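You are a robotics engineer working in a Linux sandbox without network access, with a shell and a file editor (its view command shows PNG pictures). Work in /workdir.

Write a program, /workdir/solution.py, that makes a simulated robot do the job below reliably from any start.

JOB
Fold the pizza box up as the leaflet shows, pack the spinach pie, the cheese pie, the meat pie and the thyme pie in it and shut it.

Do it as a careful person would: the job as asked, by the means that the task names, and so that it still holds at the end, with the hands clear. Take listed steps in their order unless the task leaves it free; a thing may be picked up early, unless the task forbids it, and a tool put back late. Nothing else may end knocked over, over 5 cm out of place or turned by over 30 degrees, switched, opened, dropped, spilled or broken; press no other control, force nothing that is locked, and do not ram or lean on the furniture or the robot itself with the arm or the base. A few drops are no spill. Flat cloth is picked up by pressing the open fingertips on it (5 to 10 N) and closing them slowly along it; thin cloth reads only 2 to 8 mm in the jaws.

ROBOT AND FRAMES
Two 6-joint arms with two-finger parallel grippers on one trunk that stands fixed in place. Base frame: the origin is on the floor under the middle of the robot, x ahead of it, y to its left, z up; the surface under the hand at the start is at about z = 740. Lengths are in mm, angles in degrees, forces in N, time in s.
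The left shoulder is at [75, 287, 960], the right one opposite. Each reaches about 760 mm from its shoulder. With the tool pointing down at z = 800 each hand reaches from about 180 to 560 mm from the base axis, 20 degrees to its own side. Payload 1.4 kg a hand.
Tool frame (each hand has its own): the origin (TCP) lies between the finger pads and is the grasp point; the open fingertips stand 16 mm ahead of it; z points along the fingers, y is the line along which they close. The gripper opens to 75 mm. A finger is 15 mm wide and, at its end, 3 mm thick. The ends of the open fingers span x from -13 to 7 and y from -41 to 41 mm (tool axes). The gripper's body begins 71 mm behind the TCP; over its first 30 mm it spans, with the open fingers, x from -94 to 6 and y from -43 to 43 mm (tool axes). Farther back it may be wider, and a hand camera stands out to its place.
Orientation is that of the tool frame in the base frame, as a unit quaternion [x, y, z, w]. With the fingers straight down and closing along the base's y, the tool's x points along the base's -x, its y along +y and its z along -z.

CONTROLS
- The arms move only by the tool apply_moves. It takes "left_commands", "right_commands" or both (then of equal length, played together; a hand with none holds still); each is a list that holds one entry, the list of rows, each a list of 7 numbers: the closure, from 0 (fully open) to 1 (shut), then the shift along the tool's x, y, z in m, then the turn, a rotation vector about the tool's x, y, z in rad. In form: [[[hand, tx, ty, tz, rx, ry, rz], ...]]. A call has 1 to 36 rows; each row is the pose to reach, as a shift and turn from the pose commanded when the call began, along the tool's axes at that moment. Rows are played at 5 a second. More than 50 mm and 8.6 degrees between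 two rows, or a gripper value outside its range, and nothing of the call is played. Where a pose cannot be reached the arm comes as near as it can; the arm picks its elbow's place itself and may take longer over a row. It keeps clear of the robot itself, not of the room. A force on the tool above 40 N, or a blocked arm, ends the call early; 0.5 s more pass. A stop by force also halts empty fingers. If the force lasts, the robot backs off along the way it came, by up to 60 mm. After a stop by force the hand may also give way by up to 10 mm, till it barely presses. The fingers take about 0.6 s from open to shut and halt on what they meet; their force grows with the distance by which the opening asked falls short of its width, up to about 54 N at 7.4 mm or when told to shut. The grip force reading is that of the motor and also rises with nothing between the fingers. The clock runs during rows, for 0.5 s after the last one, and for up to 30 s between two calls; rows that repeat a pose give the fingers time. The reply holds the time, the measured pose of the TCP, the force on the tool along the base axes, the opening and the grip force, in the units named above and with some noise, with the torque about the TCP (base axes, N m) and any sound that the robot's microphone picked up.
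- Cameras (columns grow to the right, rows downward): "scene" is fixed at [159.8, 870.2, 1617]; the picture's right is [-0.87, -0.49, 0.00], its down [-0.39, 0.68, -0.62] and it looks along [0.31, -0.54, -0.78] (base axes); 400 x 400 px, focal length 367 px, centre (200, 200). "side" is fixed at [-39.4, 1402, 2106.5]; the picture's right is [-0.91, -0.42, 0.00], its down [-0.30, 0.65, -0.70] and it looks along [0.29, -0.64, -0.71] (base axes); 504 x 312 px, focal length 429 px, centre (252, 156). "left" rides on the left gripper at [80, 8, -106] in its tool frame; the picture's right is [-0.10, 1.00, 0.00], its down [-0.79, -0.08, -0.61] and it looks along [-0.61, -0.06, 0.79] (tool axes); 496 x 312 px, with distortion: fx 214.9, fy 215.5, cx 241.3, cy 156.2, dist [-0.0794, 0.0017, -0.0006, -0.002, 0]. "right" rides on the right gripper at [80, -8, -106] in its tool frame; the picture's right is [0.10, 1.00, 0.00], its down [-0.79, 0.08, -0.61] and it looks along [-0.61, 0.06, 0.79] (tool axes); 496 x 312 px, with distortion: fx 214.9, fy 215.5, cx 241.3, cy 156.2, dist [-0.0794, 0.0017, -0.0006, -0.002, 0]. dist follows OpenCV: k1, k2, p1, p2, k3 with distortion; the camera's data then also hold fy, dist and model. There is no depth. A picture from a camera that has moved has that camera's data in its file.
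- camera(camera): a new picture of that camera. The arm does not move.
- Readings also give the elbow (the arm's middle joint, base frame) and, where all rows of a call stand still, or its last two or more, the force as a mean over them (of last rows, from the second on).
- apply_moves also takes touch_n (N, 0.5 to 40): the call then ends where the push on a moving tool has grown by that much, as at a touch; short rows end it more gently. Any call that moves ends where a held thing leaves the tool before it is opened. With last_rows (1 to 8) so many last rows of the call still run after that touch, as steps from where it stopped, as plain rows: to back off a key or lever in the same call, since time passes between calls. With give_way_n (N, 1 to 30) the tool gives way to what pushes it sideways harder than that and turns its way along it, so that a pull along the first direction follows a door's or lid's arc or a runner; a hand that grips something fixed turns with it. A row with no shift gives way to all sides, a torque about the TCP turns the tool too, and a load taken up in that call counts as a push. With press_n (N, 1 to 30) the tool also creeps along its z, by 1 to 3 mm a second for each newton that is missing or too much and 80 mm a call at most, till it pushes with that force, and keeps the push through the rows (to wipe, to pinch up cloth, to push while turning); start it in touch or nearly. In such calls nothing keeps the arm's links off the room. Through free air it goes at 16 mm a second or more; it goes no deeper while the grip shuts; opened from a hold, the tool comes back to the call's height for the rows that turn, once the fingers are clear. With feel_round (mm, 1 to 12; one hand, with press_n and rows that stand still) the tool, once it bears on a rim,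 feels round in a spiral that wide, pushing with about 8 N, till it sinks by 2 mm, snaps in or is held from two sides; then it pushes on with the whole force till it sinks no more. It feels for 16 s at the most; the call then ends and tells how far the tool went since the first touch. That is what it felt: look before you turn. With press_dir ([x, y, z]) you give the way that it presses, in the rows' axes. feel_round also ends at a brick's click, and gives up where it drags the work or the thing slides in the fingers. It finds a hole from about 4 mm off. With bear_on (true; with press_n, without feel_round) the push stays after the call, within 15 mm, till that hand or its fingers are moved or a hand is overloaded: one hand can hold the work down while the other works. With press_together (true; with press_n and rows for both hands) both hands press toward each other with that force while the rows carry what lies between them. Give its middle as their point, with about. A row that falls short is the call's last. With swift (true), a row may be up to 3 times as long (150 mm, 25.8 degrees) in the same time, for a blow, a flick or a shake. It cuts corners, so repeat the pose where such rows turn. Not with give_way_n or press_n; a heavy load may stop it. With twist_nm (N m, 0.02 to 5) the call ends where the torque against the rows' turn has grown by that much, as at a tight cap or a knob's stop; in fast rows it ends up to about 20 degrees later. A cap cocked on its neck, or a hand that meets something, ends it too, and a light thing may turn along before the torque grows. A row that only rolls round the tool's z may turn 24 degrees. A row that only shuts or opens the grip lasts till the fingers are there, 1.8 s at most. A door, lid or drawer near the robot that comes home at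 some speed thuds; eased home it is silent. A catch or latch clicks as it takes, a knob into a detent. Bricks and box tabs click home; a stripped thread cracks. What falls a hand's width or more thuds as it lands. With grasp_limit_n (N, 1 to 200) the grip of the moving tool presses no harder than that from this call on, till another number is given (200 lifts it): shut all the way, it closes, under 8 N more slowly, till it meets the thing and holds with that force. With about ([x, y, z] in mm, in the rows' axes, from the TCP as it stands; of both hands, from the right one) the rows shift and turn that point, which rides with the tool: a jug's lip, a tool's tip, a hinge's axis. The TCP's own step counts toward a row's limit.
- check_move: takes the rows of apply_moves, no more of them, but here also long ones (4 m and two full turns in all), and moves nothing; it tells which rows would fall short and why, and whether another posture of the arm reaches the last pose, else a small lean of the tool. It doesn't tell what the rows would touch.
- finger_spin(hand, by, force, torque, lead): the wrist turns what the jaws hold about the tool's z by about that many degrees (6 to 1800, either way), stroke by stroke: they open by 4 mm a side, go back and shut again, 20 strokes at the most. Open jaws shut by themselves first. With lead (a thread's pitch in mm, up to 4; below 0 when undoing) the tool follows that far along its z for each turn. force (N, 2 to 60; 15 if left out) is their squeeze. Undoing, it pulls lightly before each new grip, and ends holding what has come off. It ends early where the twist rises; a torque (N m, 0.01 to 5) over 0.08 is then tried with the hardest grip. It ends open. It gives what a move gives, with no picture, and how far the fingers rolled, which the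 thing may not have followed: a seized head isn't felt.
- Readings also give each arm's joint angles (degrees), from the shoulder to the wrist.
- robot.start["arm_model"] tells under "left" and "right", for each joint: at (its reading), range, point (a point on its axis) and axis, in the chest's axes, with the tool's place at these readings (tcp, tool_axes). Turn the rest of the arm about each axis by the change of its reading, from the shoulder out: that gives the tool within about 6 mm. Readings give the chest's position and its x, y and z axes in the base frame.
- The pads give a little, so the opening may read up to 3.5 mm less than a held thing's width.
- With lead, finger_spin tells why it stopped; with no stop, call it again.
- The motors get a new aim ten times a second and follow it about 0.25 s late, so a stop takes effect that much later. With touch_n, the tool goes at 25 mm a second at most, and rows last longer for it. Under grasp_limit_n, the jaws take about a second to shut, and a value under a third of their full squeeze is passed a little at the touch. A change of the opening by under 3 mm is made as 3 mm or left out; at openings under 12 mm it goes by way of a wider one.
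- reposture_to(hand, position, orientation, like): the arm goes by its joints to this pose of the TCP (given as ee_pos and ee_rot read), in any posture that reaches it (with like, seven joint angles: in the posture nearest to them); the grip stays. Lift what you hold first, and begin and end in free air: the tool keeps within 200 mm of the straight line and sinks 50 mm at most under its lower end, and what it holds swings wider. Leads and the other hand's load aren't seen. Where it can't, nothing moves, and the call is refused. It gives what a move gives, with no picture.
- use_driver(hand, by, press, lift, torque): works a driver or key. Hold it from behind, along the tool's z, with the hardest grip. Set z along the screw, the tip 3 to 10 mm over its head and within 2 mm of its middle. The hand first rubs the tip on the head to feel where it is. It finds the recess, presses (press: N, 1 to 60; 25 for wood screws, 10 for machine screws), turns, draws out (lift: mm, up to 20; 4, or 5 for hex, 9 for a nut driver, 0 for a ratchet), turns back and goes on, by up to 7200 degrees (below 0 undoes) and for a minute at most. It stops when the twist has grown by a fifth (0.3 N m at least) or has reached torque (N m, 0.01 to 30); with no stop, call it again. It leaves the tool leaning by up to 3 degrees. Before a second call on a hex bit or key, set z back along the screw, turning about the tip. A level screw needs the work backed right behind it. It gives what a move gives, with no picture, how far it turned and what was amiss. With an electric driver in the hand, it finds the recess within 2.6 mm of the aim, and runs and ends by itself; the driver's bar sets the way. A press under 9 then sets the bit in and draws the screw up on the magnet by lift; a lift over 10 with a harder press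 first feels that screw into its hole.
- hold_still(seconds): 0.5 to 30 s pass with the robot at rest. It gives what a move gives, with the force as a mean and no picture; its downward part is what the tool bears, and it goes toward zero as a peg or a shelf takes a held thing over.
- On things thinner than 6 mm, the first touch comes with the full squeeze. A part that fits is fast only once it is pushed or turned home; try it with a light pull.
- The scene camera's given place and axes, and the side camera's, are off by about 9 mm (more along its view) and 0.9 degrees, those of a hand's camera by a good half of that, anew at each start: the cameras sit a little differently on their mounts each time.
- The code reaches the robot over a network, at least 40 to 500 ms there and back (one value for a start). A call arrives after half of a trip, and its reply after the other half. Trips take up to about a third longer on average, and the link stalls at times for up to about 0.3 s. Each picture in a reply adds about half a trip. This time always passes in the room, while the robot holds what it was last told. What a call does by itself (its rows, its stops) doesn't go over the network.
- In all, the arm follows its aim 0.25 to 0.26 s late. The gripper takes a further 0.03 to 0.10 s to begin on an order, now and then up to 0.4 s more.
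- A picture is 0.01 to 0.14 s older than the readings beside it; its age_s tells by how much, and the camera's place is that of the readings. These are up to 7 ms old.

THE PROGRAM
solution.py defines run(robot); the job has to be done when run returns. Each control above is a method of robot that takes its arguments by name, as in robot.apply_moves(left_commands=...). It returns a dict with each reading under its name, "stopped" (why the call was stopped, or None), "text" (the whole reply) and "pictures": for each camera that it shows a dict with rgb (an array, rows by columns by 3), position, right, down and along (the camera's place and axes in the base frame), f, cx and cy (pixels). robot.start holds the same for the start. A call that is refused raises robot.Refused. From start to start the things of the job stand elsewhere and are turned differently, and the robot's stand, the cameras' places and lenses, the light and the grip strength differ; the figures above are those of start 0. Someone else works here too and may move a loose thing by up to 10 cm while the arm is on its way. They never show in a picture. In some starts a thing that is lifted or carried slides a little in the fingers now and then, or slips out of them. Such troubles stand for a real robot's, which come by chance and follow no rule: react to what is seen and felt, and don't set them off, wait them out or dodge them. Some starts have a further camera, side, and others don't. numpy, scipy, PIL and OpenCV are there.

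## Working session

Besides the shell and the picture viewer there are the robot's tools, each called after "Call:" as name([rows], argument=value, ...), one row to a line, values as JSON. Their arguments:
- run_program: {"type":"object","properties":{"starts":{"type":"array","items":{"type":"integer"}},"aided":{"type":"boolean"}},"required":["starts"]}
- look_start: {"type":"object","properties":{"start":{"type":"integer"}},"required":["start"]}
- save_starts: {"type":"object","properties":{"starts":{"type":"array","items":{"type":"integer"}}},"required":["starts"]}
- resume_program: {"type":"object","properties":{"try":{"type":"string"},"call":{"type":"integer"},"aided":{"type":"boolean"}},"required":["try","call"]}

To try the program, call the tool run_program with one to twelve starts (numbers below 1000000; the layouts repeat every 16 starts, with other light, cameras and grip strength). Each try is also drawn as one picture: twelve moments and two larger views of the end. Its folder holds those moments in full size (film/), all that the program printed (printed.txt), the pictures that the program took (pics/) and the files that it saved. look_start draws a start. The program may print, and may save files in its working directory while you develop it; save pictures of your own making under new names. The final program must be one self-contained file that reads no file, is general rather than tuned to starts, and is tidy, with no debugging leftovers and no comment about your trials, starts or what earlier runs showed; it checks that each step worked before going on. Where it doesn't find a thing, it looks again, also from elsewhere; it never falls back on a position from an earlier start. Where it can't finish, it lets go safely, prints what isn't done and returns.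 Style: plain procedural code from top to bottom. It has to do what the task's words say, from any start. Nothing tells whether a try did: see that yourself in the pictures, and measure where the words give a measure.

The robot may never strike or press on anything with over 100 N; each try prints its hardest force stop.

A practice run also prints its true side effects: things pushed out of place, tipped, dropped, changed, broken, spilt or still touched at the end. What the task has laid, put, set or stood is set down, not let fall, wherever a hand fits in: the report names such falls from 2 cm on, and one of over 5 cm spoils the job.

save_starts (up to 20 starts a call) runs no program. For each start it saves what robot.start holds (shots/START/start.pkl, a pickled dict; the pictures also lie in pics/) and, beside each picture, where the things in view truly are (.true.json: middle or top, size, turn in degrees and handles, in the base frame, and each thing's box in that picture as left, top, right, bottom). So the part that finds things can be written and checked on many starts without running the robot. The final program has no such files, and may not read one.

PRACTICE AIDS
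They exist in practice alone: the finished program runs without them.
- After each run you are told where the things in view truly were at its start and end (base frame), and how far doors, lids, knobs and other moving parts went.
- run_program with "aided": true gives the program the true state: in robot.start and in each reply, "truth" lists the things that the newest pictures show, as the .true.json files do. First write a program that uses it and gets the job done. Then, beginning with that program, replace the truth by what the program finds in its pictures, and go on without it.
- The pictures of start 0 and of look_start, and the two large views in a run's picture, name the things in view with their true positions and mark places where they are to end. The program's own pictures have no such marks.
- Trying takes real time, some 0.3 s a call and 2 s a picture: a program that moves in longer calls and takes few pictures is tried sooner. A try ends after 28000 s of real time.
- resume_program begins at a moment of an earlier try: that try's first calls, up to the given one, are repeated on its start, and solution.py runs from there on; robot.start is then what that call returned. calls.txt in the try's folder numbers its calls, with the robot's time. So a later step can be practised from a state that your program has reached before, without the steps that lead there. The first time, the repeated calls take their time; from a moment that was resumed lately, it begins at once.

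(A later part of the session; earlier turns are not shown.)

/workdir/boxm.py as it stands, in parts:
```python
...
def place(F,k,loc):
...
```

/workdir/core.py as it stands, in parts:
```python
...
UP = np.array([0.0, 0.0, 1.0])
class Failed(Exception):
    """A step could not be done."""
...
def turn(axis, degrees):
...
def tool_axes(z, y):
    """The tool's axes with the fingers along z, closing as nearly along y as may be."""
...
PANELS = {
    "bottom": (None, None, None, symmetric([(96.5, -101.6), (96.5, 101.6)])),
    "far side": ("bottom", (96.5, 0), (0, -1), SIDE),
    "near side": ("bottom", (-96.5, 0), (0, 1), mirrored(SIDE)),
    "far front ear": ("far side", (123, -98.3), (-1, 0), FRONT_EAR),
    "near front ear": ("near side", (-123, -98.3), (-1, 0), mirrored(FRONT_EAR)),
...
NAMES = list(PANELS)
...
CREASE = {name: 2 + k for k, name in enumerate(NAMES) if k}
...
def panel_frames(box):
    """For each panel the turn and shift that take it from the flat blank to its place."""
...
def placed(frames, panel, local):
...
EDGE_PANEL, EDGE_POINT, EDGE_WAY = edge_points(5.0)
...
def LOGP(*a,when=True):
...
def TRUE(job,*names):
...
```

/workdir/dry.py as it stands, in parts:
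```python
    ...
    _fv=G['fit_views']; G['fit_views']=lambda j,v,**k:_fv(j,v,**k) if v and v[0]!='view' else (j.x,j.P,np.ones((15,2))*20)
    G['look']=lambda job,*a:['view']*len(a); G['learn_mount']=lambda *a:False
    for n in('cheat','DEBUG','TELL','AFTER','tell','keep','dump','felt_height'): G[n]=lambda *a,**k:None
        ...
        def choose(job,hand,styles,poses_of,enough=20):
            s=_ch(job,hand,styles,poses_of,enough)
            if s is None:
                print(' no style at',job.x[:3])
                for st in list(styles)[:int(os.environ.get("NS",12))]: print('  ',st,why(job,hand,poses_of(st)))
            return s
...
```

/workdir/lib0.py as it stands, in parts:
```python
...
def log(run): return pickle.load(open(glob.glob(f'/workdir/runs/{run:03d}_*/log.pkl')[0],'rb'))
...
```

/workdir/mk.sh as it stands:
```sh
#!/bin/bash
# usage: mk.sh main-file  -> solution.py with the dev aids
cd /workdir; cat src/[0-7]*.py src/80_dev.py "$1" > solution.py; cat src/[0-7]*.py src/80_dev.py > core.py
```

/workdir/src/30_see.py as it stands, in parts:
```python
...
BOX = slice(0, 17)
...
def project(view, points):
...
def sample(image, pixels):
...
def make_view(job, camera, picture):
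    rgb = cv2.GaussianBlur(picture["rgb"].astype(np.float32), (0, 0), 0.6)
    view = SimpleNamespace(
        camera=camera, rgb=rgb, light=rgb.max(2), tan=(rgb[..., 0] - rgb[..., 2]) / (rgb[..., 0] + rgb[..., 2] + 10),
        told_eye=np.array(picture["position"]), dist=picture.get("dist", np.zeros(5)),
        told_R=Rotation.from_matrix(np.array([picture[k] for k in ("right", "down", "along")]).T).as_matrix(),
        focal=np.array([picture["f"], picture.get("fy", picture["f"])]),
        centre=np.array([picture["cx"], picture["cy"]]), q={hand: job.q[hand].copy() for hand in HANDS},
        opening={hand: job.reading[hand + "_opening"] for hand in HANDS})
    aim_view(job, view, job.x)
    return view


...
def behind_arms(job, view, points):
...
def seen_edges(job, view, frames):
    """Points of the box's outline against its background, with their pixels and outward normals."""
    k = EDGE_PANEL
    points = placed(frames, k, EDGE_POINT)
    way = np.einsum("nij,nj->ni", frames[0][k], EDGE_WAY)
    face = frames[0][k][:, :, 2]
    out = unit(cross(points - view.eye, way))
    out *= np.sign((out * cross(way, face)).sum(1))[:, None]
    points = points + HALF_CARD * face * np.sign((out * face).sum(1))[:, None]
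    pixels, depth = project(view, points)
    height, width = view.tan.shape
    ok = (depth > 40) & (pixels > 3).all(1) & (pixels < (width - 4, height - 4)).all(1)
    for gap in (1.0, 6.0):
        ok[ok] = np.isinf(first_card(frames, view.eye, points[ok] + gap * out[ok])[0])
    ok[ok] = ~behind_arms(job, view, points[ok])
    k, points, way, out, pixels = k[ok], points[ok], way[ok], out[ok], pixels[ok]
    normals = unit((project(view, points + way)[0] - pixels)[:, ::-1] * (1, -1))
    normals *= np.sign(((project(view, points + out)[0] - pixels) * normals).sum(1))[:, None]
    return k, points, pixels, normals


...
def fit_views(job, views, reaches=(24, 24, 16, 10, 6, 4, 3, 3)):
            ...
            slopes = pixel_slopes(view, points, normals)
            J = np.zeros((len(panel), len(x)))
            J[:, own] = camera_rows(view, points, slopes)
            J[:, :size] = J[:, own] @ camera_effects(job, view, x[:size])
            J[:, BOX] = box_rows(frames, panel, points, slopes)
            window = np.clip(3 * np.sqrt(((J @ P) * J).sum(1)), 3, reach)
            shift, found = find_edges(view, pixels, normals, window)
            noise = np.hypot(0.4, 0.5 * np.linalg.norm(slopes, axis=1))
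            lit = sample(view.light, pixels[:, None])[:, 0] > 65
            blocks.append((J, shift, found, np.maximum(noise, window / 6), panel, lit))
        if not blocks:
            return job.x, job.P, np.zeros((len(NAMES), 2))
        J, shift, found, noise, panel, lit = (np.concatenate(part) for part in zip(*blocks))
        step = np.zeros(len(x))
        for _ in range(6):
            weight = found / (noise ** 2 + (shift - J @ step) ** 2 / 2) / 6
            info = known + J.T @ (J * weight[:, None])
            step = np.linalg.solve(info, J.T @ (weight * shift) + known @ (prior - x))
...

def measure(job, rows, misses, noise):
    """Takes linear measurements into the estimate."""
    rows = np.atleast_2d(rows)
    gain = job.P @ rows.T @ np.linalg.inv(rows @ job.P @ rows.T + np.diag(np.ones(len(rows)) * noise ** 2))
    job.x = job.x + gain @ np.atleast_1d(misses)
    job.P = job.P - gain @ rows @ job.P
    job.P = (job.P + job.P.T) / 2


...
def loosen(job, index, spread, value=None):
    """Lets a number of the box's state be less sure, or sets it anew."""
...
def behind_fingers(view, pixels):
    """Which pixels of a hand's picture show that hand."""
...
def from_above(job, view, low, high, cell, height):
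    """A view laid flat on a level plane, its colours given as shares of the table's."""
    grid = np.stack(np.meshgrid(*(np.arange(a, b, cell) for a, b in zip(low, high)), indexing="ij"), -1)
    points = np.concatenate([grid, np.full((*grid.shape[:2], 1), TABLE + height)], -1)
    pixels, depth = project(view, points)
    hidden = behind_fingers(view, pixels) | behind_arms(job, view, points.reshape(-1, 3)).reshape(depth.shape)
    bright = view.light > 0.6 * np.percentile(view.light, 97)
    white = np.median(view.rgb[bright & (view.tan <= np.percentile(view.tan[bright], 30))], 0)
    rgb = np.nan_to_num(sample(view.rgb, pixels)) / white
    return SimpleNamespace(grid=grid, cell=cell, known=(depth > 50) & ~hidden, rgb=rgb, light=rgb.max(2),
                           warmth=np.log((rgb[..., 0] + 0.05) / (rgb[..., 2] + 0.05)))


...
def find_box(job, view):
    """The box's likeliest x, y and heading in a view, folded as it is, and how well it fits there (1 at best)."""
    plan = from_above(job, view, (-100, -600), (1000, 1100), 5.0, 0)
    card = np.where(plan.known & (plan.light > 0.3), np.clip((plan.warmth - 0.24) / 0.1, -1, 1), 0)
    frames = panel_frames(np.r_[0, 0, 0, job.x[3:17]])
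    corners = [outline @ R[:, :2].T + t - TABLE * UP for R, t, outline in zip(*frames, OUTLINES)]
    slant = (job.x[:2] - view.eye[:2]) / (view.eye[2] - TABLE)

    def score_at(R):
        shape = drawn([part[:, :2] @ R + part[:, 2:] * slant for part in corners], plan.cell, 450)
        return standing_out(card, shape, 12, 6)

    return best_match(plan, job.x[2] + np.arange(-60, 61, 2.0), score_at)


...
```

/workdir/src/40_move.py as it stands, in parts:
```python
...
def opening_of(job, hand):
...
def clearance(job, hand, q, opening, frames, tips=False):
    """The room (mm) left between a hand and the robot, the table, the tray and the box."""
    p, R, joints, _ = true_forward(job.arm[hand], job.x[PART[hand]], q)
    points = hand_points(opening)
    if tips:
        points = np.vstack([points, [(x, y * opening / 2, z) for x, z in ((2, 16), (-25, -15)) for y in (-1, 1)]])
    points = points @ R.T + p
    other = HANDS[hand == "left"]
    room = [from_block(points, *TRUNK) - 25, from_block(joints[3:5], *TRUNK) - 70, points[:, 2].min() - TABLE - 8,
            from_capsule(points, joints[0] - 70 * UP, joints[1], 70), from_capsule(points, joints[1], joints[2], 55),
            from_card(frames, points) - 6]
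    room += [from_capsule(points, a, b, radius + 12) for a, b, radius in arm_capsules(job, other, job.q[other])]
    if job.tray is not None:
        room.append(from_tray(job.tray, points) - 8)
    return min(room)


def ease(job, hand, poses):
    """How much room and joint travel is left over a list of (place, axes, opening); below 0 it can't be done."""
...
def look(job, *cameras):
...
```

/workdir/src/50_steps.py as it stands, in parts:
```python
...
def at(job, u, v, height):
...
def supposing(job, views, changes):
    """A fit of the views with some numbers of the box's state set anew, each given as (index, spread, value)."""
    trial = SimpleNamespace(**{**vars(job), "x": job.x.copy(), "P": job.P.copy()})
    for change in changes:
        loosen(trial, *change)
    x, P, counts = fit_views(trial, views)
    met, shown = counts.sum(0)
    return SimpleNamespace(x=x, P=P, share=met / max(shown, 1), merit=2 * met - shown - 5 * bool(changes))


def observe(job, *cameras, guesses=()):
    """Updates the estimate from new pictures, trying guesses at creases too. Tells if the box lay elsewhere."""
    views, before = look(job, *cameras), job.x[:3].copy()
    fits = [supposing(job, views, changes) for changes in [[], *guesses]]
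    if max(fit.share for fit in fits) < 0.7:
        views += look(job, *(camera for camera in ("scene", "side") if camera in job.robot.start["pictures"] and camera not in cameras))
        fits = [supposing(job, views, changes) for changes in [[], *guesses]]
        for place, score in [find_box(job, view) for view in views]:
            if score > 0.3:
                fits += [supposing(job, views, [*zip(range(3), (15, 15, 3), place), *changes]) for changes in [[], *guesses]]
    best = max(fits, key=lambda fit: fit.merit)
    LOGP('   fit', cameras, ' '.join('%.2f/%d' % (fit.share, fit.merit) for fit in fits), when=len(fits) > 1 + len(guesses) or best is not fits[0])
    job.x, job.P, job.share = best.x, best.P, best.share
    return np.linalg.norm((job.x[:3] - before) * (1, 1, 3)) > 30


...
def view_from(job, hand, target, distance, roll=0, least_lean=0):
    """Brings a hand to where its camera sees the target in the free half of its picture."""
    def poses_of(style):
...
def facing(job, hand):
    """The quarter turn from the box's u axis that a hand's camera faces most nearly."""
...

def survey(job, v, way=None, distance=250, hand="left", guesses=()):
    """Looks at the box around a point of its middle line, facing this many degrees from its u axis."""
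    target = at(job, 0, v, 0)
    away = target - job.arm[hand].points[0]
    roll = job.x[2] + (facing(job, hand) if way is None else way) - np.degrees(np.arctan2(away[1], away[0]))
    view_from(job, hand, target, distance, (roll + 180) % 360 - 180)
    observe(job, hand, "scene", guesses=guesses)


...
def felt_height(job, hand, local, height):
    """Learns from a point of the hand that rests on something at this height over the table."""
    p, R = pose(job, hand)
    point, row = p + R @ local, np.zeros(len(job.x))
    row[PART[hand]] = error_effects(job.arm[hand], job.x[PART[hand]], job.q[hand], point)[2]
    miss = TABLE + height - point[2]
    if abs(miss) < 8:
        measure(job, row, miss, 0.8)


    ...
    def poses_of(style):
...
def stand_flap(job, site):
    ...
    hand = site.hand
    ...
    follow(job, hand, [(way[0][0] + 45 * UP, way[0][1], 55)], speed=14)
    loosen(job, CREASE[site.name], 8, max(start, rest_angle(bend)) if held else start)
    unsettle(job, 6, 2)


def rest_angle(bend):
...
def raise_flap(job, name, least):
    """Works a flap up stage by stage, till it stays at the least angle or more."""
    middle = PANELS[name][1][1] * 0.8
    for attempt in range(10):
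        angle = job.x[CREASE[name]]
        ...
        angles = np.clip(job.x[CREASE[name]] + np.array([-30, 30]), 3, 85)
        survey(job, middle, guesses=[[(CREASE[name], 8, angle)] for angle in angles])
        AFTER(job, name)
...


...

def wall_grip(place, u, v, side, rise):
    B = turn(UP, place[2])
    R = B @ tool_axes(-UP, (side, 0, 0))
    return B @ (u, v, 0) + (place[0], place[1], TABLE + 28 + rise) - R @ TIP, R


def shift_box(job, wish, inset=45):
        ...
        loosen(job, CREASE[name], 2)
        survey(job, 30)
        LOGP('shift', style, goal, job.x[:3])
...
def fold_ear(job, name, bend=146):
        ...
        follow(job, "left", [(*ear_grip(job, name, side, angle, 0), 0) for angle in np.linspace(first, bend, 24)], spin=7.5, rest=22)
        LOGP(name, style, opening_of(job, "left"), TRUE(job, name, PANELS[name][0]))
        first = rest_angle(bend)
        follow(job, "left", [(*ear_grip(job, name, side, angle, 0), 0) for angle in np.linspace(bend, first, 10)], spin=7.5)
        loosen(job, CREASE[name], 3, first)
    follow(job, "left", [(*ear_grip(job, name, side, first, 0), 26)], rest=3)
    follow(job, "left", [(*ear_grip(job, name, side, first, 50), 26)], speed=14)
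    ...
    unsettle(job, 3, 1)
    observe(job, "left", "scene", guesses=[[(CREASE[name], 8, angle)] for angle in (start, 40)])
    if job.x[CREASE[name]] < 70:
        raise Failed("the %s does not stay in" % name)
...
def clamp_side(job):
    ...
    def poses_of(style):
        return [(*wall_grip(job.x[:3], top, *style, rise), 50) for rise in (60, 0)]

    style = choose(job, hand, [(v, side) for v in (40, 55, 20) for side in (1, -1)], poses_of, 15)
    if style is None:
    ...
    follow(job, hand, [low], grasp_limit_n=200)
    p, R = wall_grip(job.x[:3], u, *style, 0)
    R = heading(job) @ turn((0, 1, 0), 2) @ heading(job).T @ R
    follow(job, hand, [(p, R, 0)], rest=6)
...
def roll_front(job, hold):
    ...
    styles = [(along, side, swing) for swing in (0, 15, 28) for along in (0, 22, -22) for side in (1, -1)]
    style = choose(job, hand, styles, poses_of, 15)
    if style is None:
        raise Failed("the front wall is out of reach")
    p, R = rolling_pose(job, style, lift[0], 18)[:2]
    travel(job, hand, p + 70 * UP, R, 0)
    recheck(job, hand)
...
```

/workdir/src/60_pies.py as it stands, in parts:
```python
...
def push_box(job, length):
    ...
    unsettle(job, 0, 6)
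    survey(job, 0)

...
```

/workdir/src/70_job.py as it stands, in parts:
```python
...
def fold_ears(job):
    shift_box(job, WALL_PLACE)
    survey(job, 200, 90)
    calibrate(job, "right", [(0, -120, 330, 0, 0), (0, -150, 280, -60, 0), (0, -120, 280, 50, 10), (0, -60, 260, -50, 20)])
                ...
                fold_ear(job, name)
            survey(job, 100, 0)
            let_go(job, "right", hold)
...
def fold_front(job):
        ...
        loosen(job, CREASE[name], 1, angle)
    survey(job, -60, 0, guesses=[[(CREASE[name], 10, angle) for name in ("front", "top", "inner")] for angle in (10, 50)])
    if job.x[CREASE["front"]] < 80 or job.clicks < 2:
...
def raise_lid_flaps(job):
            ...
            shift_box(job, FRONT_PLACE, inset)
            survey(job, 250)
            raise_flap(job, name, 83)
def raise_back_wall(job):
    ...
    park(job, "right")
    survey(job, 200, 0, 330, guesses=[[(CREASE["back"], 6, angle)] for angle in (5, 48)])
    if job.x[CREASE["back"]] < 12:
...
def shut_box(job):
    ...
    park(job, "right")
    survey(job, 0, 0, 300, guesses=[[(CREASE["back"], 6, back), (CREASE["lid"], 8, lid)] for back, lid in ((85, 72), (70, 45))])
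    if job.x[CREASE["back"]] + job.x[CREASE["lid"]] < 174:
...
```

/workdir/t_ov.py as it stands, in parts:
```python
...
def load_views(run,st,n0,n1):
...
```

```bash
cd /workdir && python3 t_ov.py 51 13 152 153 ns=34; cp v/ov.png v/ov1.png;  python3 t_ov.py 51 13 152 153 ns=24; python3 -c "
import cv2,numpy as np
a=cv2.imread('v/ov1.png');b=cv2.imread('v/ov.png'); cv2.imwrite('v/ov.png',np.hstack([a[:470,:744],b[:470,:744]]))"
```

```text
[(152, 'left'), (153, 'scene')]
[495.4 150.6   3.4] ns=32 0.9645569620253165 362.0
[(152, 'left'), (153, 'scene')]
[495.8 150.3   3.5] ns=24 0.9452380952380952 369.0
```

View /workdir/v/ov.png

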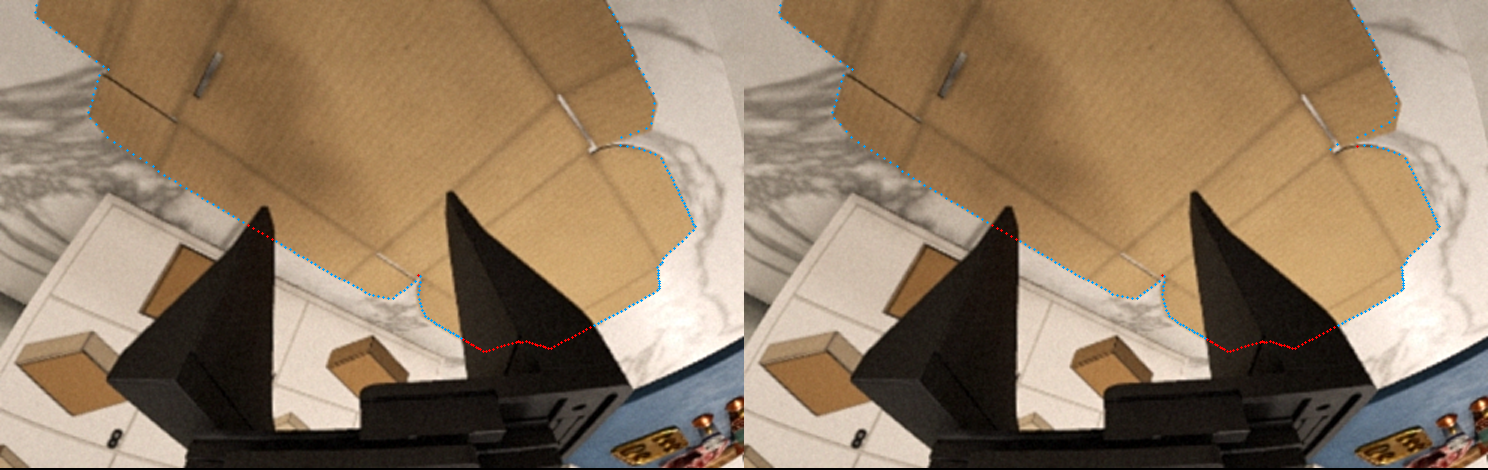

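```bash
cd /workdir && python3 - <<'E'
p='src/30_see.py'; s=open(p).read()
s=s.replace('''    rgb = cv2.GaussianBlur(picture["rgb"].astype(np.float32), (0, 0), 0.6)
    view = SimpleNamespace(
        camera=camera, rgb=rgb, light=rgb.max(2), tan=(rgb[..., 0] - rgb[..., 2]) / (rgb[..., 0] + rgb[..., 2] + 10),
''','''    rgb = cv2.GaussianBlur(picture["rgb"].astype(np.float32), (0, 0), 0.6)
    light, tan = rgb.max(2), (rgb[..., 0] - rgb[..., 2]) / (rgb[..., 0] + rgb[..., 2] + 10)
    bright = light > 0.6 * np.percentile(light, 97)
    view = SimpleNamespace(
        camera=camera, rgb=rgb, light=light, tan=tan, white=np.median(rgb[bright & (tan <= np.percentile(tan[bright], 25))], 0),
''')
s=s.replace('''    bright = view.light > 0.6 * np.percentile(view.light, 97)
    white = np.median(view.rgb[bright & (view.tan <= np.percentile(view.tan[bright], 30))], 0)
    rgb = np.nan_to_num(sample(view.rgb, pixels)) / white
''','''    rgb = np.nan_to_num(sample(view.rgb, pixels)) / view.white
''')
s=s.replace('''            lit = sample(view.light, pixels[:, None])[:, 0] > 65
''','''            lit = (sample(view.light, pixels[:, None] + np.array([[-3], [3]]) * normals[:, None]) > 65).all(1)
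''')
s=s.replace('''    ok[ok] = ~behind_arms(job, view, points[ok])
''','''    ok[ok] = ~behind_arms(job, view, points[ok])
    ok &= ~behind_fingers(view, pixels[:, None])[:, 0]
''')
s=s.replace('''def measure(job, rows, misses, noise):''','''def card_covered(job, view, box):
    """How many more of the pixels that the box would cover in a view have the card's colour than have not."""
    points = placed(panel_frames(box), EDGE_PANEL, EDGE_POINT)
    pixels, depth = project(view, points)
    shape = np.zeros(view.light.shape, np.uint8)
    for k in np.unique(EDGE_PANEL[depth > 20]):
        outline = np.round(8 * pixels[(EDGE_PANEL == k) & (depth > 20)]).astype(np.int32)
        cv2.fillPoly(shape, [outline], 1, shift=3)
    rgb = view.rgb[shape > 0] / view.white
    return (card_colour(np.log((rgb[:, 0] + 0.05) / (rgb[:, 2] + 0.05))) * (rgb.max(1) > 0.25)).sum()


def card_colour(warmth):
    return np.clip((warmth - 0.24) / 0.1, -1, 1)


def measure(job, rows, misses, noise):''')
s=s.replace("np.clip((plan.warmth - 0.24) / 0.1, -1, 1), 0)","card_colour(plan.warmth), 0)")
open(p,'w').write(s)

p='src/50_steps.py'; s=open(p).read()
s=s.replace('''    return SimpleNamespace(x=x, P=P, share=met / max(shown, 1), merit=2 * met - shown - 5 * bool(changes))
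''','''    covered = sum(card_covered(job, view, x[BOX]) for view in views)
    return SimpleNamespace(x=x, P=P, share=met / max(shown, 1), merit=covered - 5 * (shown - met) - 250 * bool(changes))
''')
s=s.replace('''def observe(job, *cameras, guesses=()):
    """Updates the estimate from new pictures, trying guesses at creases too. Tells if the box lay elsewhere."""
    views, before = look(job, *cameras), job.x[:3].copy()
''','''def observe(job, *cameras, views=(), guesses=()):
    """Updates the estimate from new pictures, trying guesses at creases too. Tells if the box lay elsewhere."""
    views, before = [*views, *look(job, *cameras)], job.x[:3].copy()
''')
s=s.replace("' '.join('%.2f/%d' % (fit.share, fit.merit) for fit in fits)","' '.join('%.2f/%d' % (fit.share, fit.merit - fits[0].merit) for fit in fits)")
s=s.replace('''def survey(job, v, way=None, distance=250, hand="left", guesses=()):
    """Looks at the box around a point of its middle line, facing this many degrees from its u axis."""
    target = at(job, 0, v, 0)
    away = target - job.arm[hand].points[0]
    roll = job.x[2] + (facing(job, hand) if way is None else way) - np.degrees(np.arctan2(away[1], away[0]))
    view_from(job, hand, target, distance, (roll + 180) % 360 - 180)
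    observe(job, hand, "scene", guesses=guesses)
''','''def survey(job, *spots, way=None, distance=250, guesses=()):
    """Looks at the box around some points (u, v) with the left hand, facing this many degrees from its u axis."""
    views, way = [], facing(job, "left") if way is None else way
    for spot in spots:
        target = at(job, *spot, 0)
        away = target - job.arm["left"].points[0]
        roll = job.x[2] + way - np.degrees(np.arctan2(away[1], away[0]))
        view_from(job, "left", target, distance, (roll + 180) % 360 - 180)
        views += look(job, "left")
    observe(job, "scene", views=views, guesses=guesses)
''')
s=s.replace('''    middle = PANELS[name][1][1] * 0.8
    for attempt''','''    point, axis = np.array(PANELS[name][1:3])
    spots = [point * (1, 0.9) + out * np.array([-axis[1], axis[0]]) for out in (50, -110)]
    for attempt''')
s=s.replace("survey(job, middle, guesses=[[(CREASE[name], 8, angle)] for angle in angles])","survey(job, *spots, guesses=[[(CREASE[name], 8, angle)] for angle in angles])")
s=s.replace("survey(job, 30)","survey(job, (0, 30))")
s=s.replace('''    loosen(job, CREASE[site.name], 8, max(start, rest_angle(bend)) if held else start)
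''','''    loosen(job, CREASE[site.name], 8, max(start, rest_angle(bend)) if held else start)
    for ear in (name for name in NAMES if PANELS[name][0] == site.name):
        loosen(job, CREASE[ear], 6)
''')
s=s.replace('''        LOGP(name, style, opening_of(job, "left"), TRUE(job, name, PANELS[name][0]))
        first = rest_angle(bend)
''','''        LOGP(name, style, opening_of(job, "left"), TRUE(job, name, PANELS[name][0]))
        held = 0.8 < opening_of(job, "left") < 6 and np.abs(job.aim["left"] - job.q["left"]).max() < 12
        first = rest_angle(bend)
''')
s=s.replace('''        loosen(job, CREASE[name], 3, first)
''','''        loosen(job, CREASE[name], *((3, first) if held else (20, 40)))
''')
s=s.replace('''    observe(job, "left", "scene", guesses=[[(CREASE[name], 8, angle)] for angle in (start, 40)])
    if job.x[CREASE[name]] < 70:''','''    observe(job, "left", "scene")
    if not held:''')
s=s.replace('''def wall_grip(place, u, v, side, rise):
    B = turn(UP, place[2])
    R = B @ tool_axes(-UP, (side, 0, 0))
''','''def wall_grip(place, u, v, side, rise, lean=0):
    B = turn(UP, place[2])
    R = B @ turn((1, 0, 0), -lean) @ tool_axes(-UP, (side, 0, 0))
''')
s=s.replace('''        return [(*wall_grip(job.x[:3], top, *style, rise), 50) for rise in (60, 0)]

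    style = choose(job, hand, [(v, side) for v in (40, 55, 20) for side in (1, -1)], poses_of, 15)''','''        return [(*wall_grip(job.x[:3], top, style[0], 1, rise, style[1]), 50) for rise in (60, 0)]

    style = choose(job, hand, [(v, lean) for lean in (14, 7, 0) for v in (45, 60, 25)], poses_of, 15)''')
s=s.replace("    p, R = wall_grip(job.x[:3], u, *style, 0)\n","    p, R = wall_grip(job.x[:3], u, style[0], 1, 0, style[1])\n")
s=s.replace("    if abs(miss) < 8:\n","    if -7 < miss < 16:\n")
s=s.replace("    style = choose(job, hand, styles, poses_of, 15)\n    if style is None:\n        raise Failed(\"the front wall is out of reach\")\n    p, R = rolling_pose","    style = choose(job, hand, styles, poses_of, 15)\n    LOGP('roll', style, style and ease(job, hand, poses_of(style)))\n    if style is None:\n        raise Failed(\"the front wall is out of reach\")\n    p, R = rolling_pose")
open(p,'w').write(s)

p='src/40_move.py'; s=open(p).read()
s=s.replace("radius + 12) for a","radius + 20) for a")
open(p,'w').write(s)

p='src/60_pies.py'; s=open(p).read()
s=s.replace("survey(job, 0)","survey(job, (0, 0))")
open(p,'w').write(s)
p='src/70_job.py'; s=open(p).read()
s=s.replace("survey(job, 200, 90)","survey(job, (0, 200), way=90)").replace("survey(job, 100, 0)","survey(job, (0, 100), way=0)")
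s=s.replace("survey(job, -60, 0, ","survey(job, (0, -60), way=0, ").replace("survey(job, 250)","survey(job, (0, 250))")
s=s.replace("survey(job, 200, 0, 330","survey(job, (0, 200), way=0, distance=330").replace("survey(job, 0, 0, 300","survey(job, (0, 0), way=0, distance=300")
open(p,'w').write(s)
p='dry.py'; s=open(p).read()
s=s.replace("G['look']=","G['card_covered']=lambda *a:0; G['look']=")
open(p,'w').write(s)
E
grep -n "survey(" src/*.py; ./mk.sh m1.py; ./d.sh -vv | grep -E "ok |FAIL|^roll"
```

```text
src/50_steps.py:76:def survey(job, *spots, way=None, distance=250, guesses=()):
src/50_steps.py:342:        survey(job, *spots, guesses=[[(CREASE[name], 8, angle)] for angle in angles])
src/50_steps.py:412:        survey(job, (0, 30))
src/60_pies.py:126:    survey(job, (0, 0))
src/70_job.py:48:    survey(job, (0, 200), way=90)
src/70_job.py:56:            survey(job, (0, 100), way=0)
src/70_job.py:71:    survey(job, (0, -60), way=0, guesses=[[(CREASE[name], 10, angle) for name in ("front", "top", "inner")] for angle in (10, 50)])
src/70_job.py:80:            survey(job, (0, 250))
src/70_job.py:90:    survey(job, (0, 200), way=0, distance=330, guesses=[[(CREASE["back"], 6, angle)] for angle in (5, 48)])
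src/70_job.py:103:    survey(job, (0, 200), way=0, distance=330)
src/70_job.py:106:    survey(job, (0, 0), way=0, distance=300, guesses=[[(CREASE["back"], 6, back), (CREASE["lid"], 8, lid)] for back, lid in ((85, 72), (70, 45))])
0 ok 875s/7c; tray [ 548.  -131.   159.3] end -287 goal [ 548.  -131.   159.3]
roll (-22, -1, 15) 19.400834792355596
1 ok 973s/8c; tray [463.2 -90.   92. ] end -428 goal [ 463.2 -220.    92. ]
roll (0, -1, 0) 12.226821606876797
2 ok 985s/9c; tray [ 479.  -188.2   93.6] end -338.25 goal [ 479.  -218.2   93.6]
roll (0, -1, 0) 12.226846836795175
3 ok 1000s/9c; tray [ 683.2 -286.5   23.9] end -437 goal [ 603.2 -286.5   23.9]
roll (0, -1, 0) 22.652722695708732
4 ok 852s/6c; tray [ 433.  -276.5   23.6] end -426.5 goal [ 433.  -276.5   23.6]
roll (0, -1, 0) 12.231269229767577
5 ok 903s/6c; tray [ 324.2 -241.5   36.9] end -391.5 goal [ 324.2 -271.5   36.9]
roll (0, -1, 0) 22.647064819429318
6 ok 919s/7c; tray [381.  -40.8  42.5] end -478 goal [ 391.  -260.8   42.5]
roll (22, -1, 0) 12.2358241297934
7 ok 901s/6c; tray [ 436.8 -225.8   61.8] end -375.75 goal [ 436.8 -255.8   61.8]
roll (0, -1, 0) 12.235674443066387
8 ok 920s/6c; tray [ 409.2 -117.2  136.4] end -378 goal [ 409.2 -257.2  136.4]
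roll (0, -1, 0) 12.235663579867378
9 ok 859s/6c; tray [ 485.5 -241.5  136.8] end -391.5 goal [ 485.5 -251.5  136.8]
roll (0, -1, 0) 12.226804946016038
10 ok 924s/8c; tray [ 628.  -112.   151.1] end -410 goal [ 588.  -172.   151.1]
roll (-22, -1, 15) 16.296418107061896
11 ok 944s/8c; tray [ 498.5 -166.    80.1] end -437 goal [ 498.5 -236.    80.1]
roll (0, -1, 0) 12.226839551589592
12 ok 864s/6c; tray [ 348.2 -241.    12.9] end -391.0 goal [ 348.2 -241.    12.9]
roll (22, -1, 0) 12.235815505196797
13 ok 960s/8c; tray [ 428.  -300.8  109.8] end -450.75 goal [ 428.  -300.8  109.8]
roll (0, -1, 0) 22.647072173680385
14 ok 924s/8c; tray [ 489.2 -300.8  139.6] end -450.75 goal [ 489.2 -300.8  139.6]
roll (0, -1, 0) 20.18731703800877
15 ok 943s/7c; tray [473.8 -82.  160.2] end -415 goal [ 473.8 -252.   160.2]
roll (0, -1, 0) 12.226869623608529
```

```bash
cd /workdir && export OMP_NUM_THREADS=1 && python3 - <<'E'
p='dry.py'; s=open(p).read()
s=s.replace("            if s is None:\n","            if s is None or os.environ.get('IN') in [f.name for f in traceback.extract_stack()]:\n").replace("print(' no style at',job.x[:3])","print(' style',s,'at',job.x[:3])")
open(p,'w').write(s)
E
IN=roll_front NS=6 python3 dry.py 9 13 -w -v | grep -A6 " style (.*, -1, 0) at" | cut -c1-330;  IN=clamp_side NS=3 python3 dry.py 9 13 -w -v | grep -A3 " style (.., [0-9]*) at" | cut -c1-330
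```

```text
 style (0, -1, 0) at [385. 120.   6.]
   (0, 1, 0) ['unreachable 262 q [ 14.  38. 129.   6.  50. 117.]']
   (0, -1, 0) ['j4:48 el95 c13:12', 'j4:49 el94 c13:42', 'j4:49 el93 c13:61', 'j4:49 el92 c13:78', 'j4:50 el91 c13:84', 'j4:50 el90 c13:80', 'j4:50 el90 c13:81', 'j4:51 el89 c13:85', 'j4:51 el88 c5:83', 'j4:51 el88 c5:75', 'j4:52 el88 c5:67', 'j4:52 el87 c5:57', 'j3:58 el82 c5:51', 'j3:44 el71 c5:45', 'j3:30 el56 c10:32', 'j3:25
   (22, 1, 0) ['unreachable 264 q [ 14.  36. 135.   2.  50. 117.]']
   (22, -1, 0) ['j4:48 el102 c13:12', 'j4:49 el101 c13:42', 'j4:49 el101 c13:61', 'j4:49 el99 c13:78', 'j4:50 el98 c13:83', 'j4:50 el98 c13:79', 'j4:51 el97 c13:80', 'j4:51 el96 c13:83', 'j4:51 el96 c9:82', 'j4:52 el95 c5:73', 'j4:52 el95 c5:64', 'j4:52 el95 c5:55', 'j4:60 el90 c5:49', 'j3:48 el79 c5:44', 'j3:35 el65 c10:34', 'j
   (-22, 1, 0) ['unreachable 260 q [ 13.  40. 123.  10.  50. 117.]']
   (-22, -1, 0) ['j4:48 el87 c13:12', 'j4:48 el86 c13:42', 'j4:49 el85 c13:61', 'j4:49 el84 c13:78', 'j4:50 el83 c13:83', 'j4:50 el82 c13:79', 'j4:50 el82 c13:77', 'j4:51 el81 c13:81', 'j4:51 el80 c5:83', 'j4:51 el80 c5:76', 'j4:51 el80 c5:68', 'j4:51 el79 c5:59', 'j3:53 el74 c5:53', 'j3:39 el61 c5:47', 'j3:24 el43 c10:35', 'j3:
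--
 style (0, -1, 0) at [385. 120.   6.]
   (0, 1, 0) ['unreachable 262 q [ 14.  38. 129.   6.  50. 117.]']
   (0, -1, 0) ['j4:48 el95 c13:25', 'j4:49 el94 c13:53', 'j4:49 el93 c13:76', 'j4:49 el92 c13:99', 'j4:50 el91 c5:104', 'j4:50 el90 c5:92', 'j4:50 el90 c5:86', 'j4:51 el89 c5:86', 'j4:51 el88 c5:83', 'j4:51 el88 c5:75', 'j4:52 el88 c5:67', 'j4:52 el87 c5:57', 'j3:58 el82 c5:51', 'j3:44 el71 c5:45', 'j3:30 el56 c10:32', 'j3:25 el
   (22, 1, 0) ['unreachable 264 q [ 14.  36. 135.   2.  50. 117.]']
   (22, -1, 0) ['j4:48 el102 c13:21', 'j4:49 el101 c13:50', 'j4:49 el101 c13:74', 'j4:49 el99 c13:96', 'j4:50 el98 c5:104', 'j4:50 el98 c5:92', 'j4:51 el97 c5:86', 'j4:51 el96 c5:86', 'j4:51 el96 c9:82', 'j4:52 el95 c5:73', 'j4:52 el95 c5:64', 'j4:52 el95 c5:55', 'j4:60 el90 c5:49', 'j3:48 el79 c5:44', 'j3:35 el65 c10:34', 'j3:3
   (-22, 1, 0) ['unreachable 260 q [ 13.  40. 123.  10.  50. 117.]']
   (-22, -1, 0) ['j4:48 el87 c13:21', 'j4:48 el86 c13:51', 'j4:49 el85 c13:74', 'j4:49 el84 c13:97', 'j4:50 el83 c5:104', 'j4:50 el82 c5:92', 'j4:50 el82 c5:86', 'j4:51 el81 c5:86', 'j4:51 el80 c5:83', 'j4:51 el80 c5:76', 'j4:51 el80 c5:68', 'j4:51 el79 c5:59', 'j3:53 el74 c5:53', 'j3:39 el61 c5:47', 'j3:24 el43 c10:35', 'j3:17 
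 style (45, 14) at [385. 120.   6.]
   (45, 14) ['j2:46 el129 c0:73', 'j2:39 el136 c5:51']
   (60, 14) ['j2:44 el131 c0:72', 'j2:37 el138 c5:43']
   (25, 14) ['j2:48 el127 c0:75', 'j2:42 el133 c5:51']
--
 style (45, 14) at [385. 120.   6.]
   (45, 14) ['j2:46 el129 c0:73', 'j2:39 el136 c5:51']
   (60, 14) ['j2:44 el131 c0:72', 'j2:37 el138 c5:43']
   (25, 14) ['j2:48 el127 c0:75', 'j2:42 el133 c5:51']
```

```bash
cd /workdir && export OMP_NUM_THREADS=1 && python3 - <<'E'
p='src/50_steps.py'; s=open(p).read()
s=s.replace("    style = choose(job, hand, styles, poses_of, 15)\n    LOGP('roll'","    style = choose(job, hand, styles, poses_of, 8)\n    LOGP('roll'")
open(p,'w').write(s)
E
./mk.sh m1.py; cat > t_mer.py <<'E'
from t_ov import *
import time
for st,n0,n1,name,vals in [(0,303,304,'near back ear',(85,40,0)),(13,319,320,'near back ear',(85,40,0)),(13,152,153,'near side',(3,34,64)),(13,179,180,'near side',(36,66,85)),(13,264,265,'far side',(23,55,84)),(0,248,249,'far side',(23,55,87)),(13,121,122,'near side',(3,20,50))]:
    job,V=load_views(51,st,n0,n1); job.x=V[0][0]['x'].copy(); job.P=V[0][0]['P'].astype(float); t=time.time()
    F=[supposing(job,[v for L,v in V],[(CREASE[name],8,a)]) for a in vals]
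    print(st,name,[(a,round(f.x[CREASE[name]]),round(f.share,2),int(f.merit-max(g.merit for g in F))) for a,f in zip(vals,F)],'%.2f'%((time.time()-t)/3))
E
python3 t_mer.py
```

```text
0 near back ear [(85, 84, np.float64(0.84), -1400), (40, 40, np.float64(0.84), -1568), (0, 14, np.float64(0.9), 0)] 0.15
13 near back ear [(85, 85, np.float64(0.89), -147), (40, 40, np.float64(0.88), -193), (0, 0, np.float64(0.91), 0)] 0.16
13 near side [(3, 23, np.float64(0.94), -345), (34, 24, np.float64(0.95), -316), (64, 34, np.float64(0.97), 0)] 0.13
13 near side [(36, 66, np.float64(0.98), 0), (66, 66, np.float64(0.98), -25), (85, 67, np.float64(0.98), -59)] 0.14
13 far side [(23, 5, np.float64(0.76), -2797), (55, 84, np.float64(0.92), 0), (84, 84, np.float64(0.92), -37)] 0.13
0 far side [(23, 25, np.float64(0.73), -4429), (55, 87, np.float64(0.96), 0), (87, 87, np.float64(0.96), -8)] 0.13
13 near side [(3, 13, np.float64(0.95), -41), (20, 13, np.float64(0.95), -30), (50, 15, np.float64(0.95), 0)] 0.14
```

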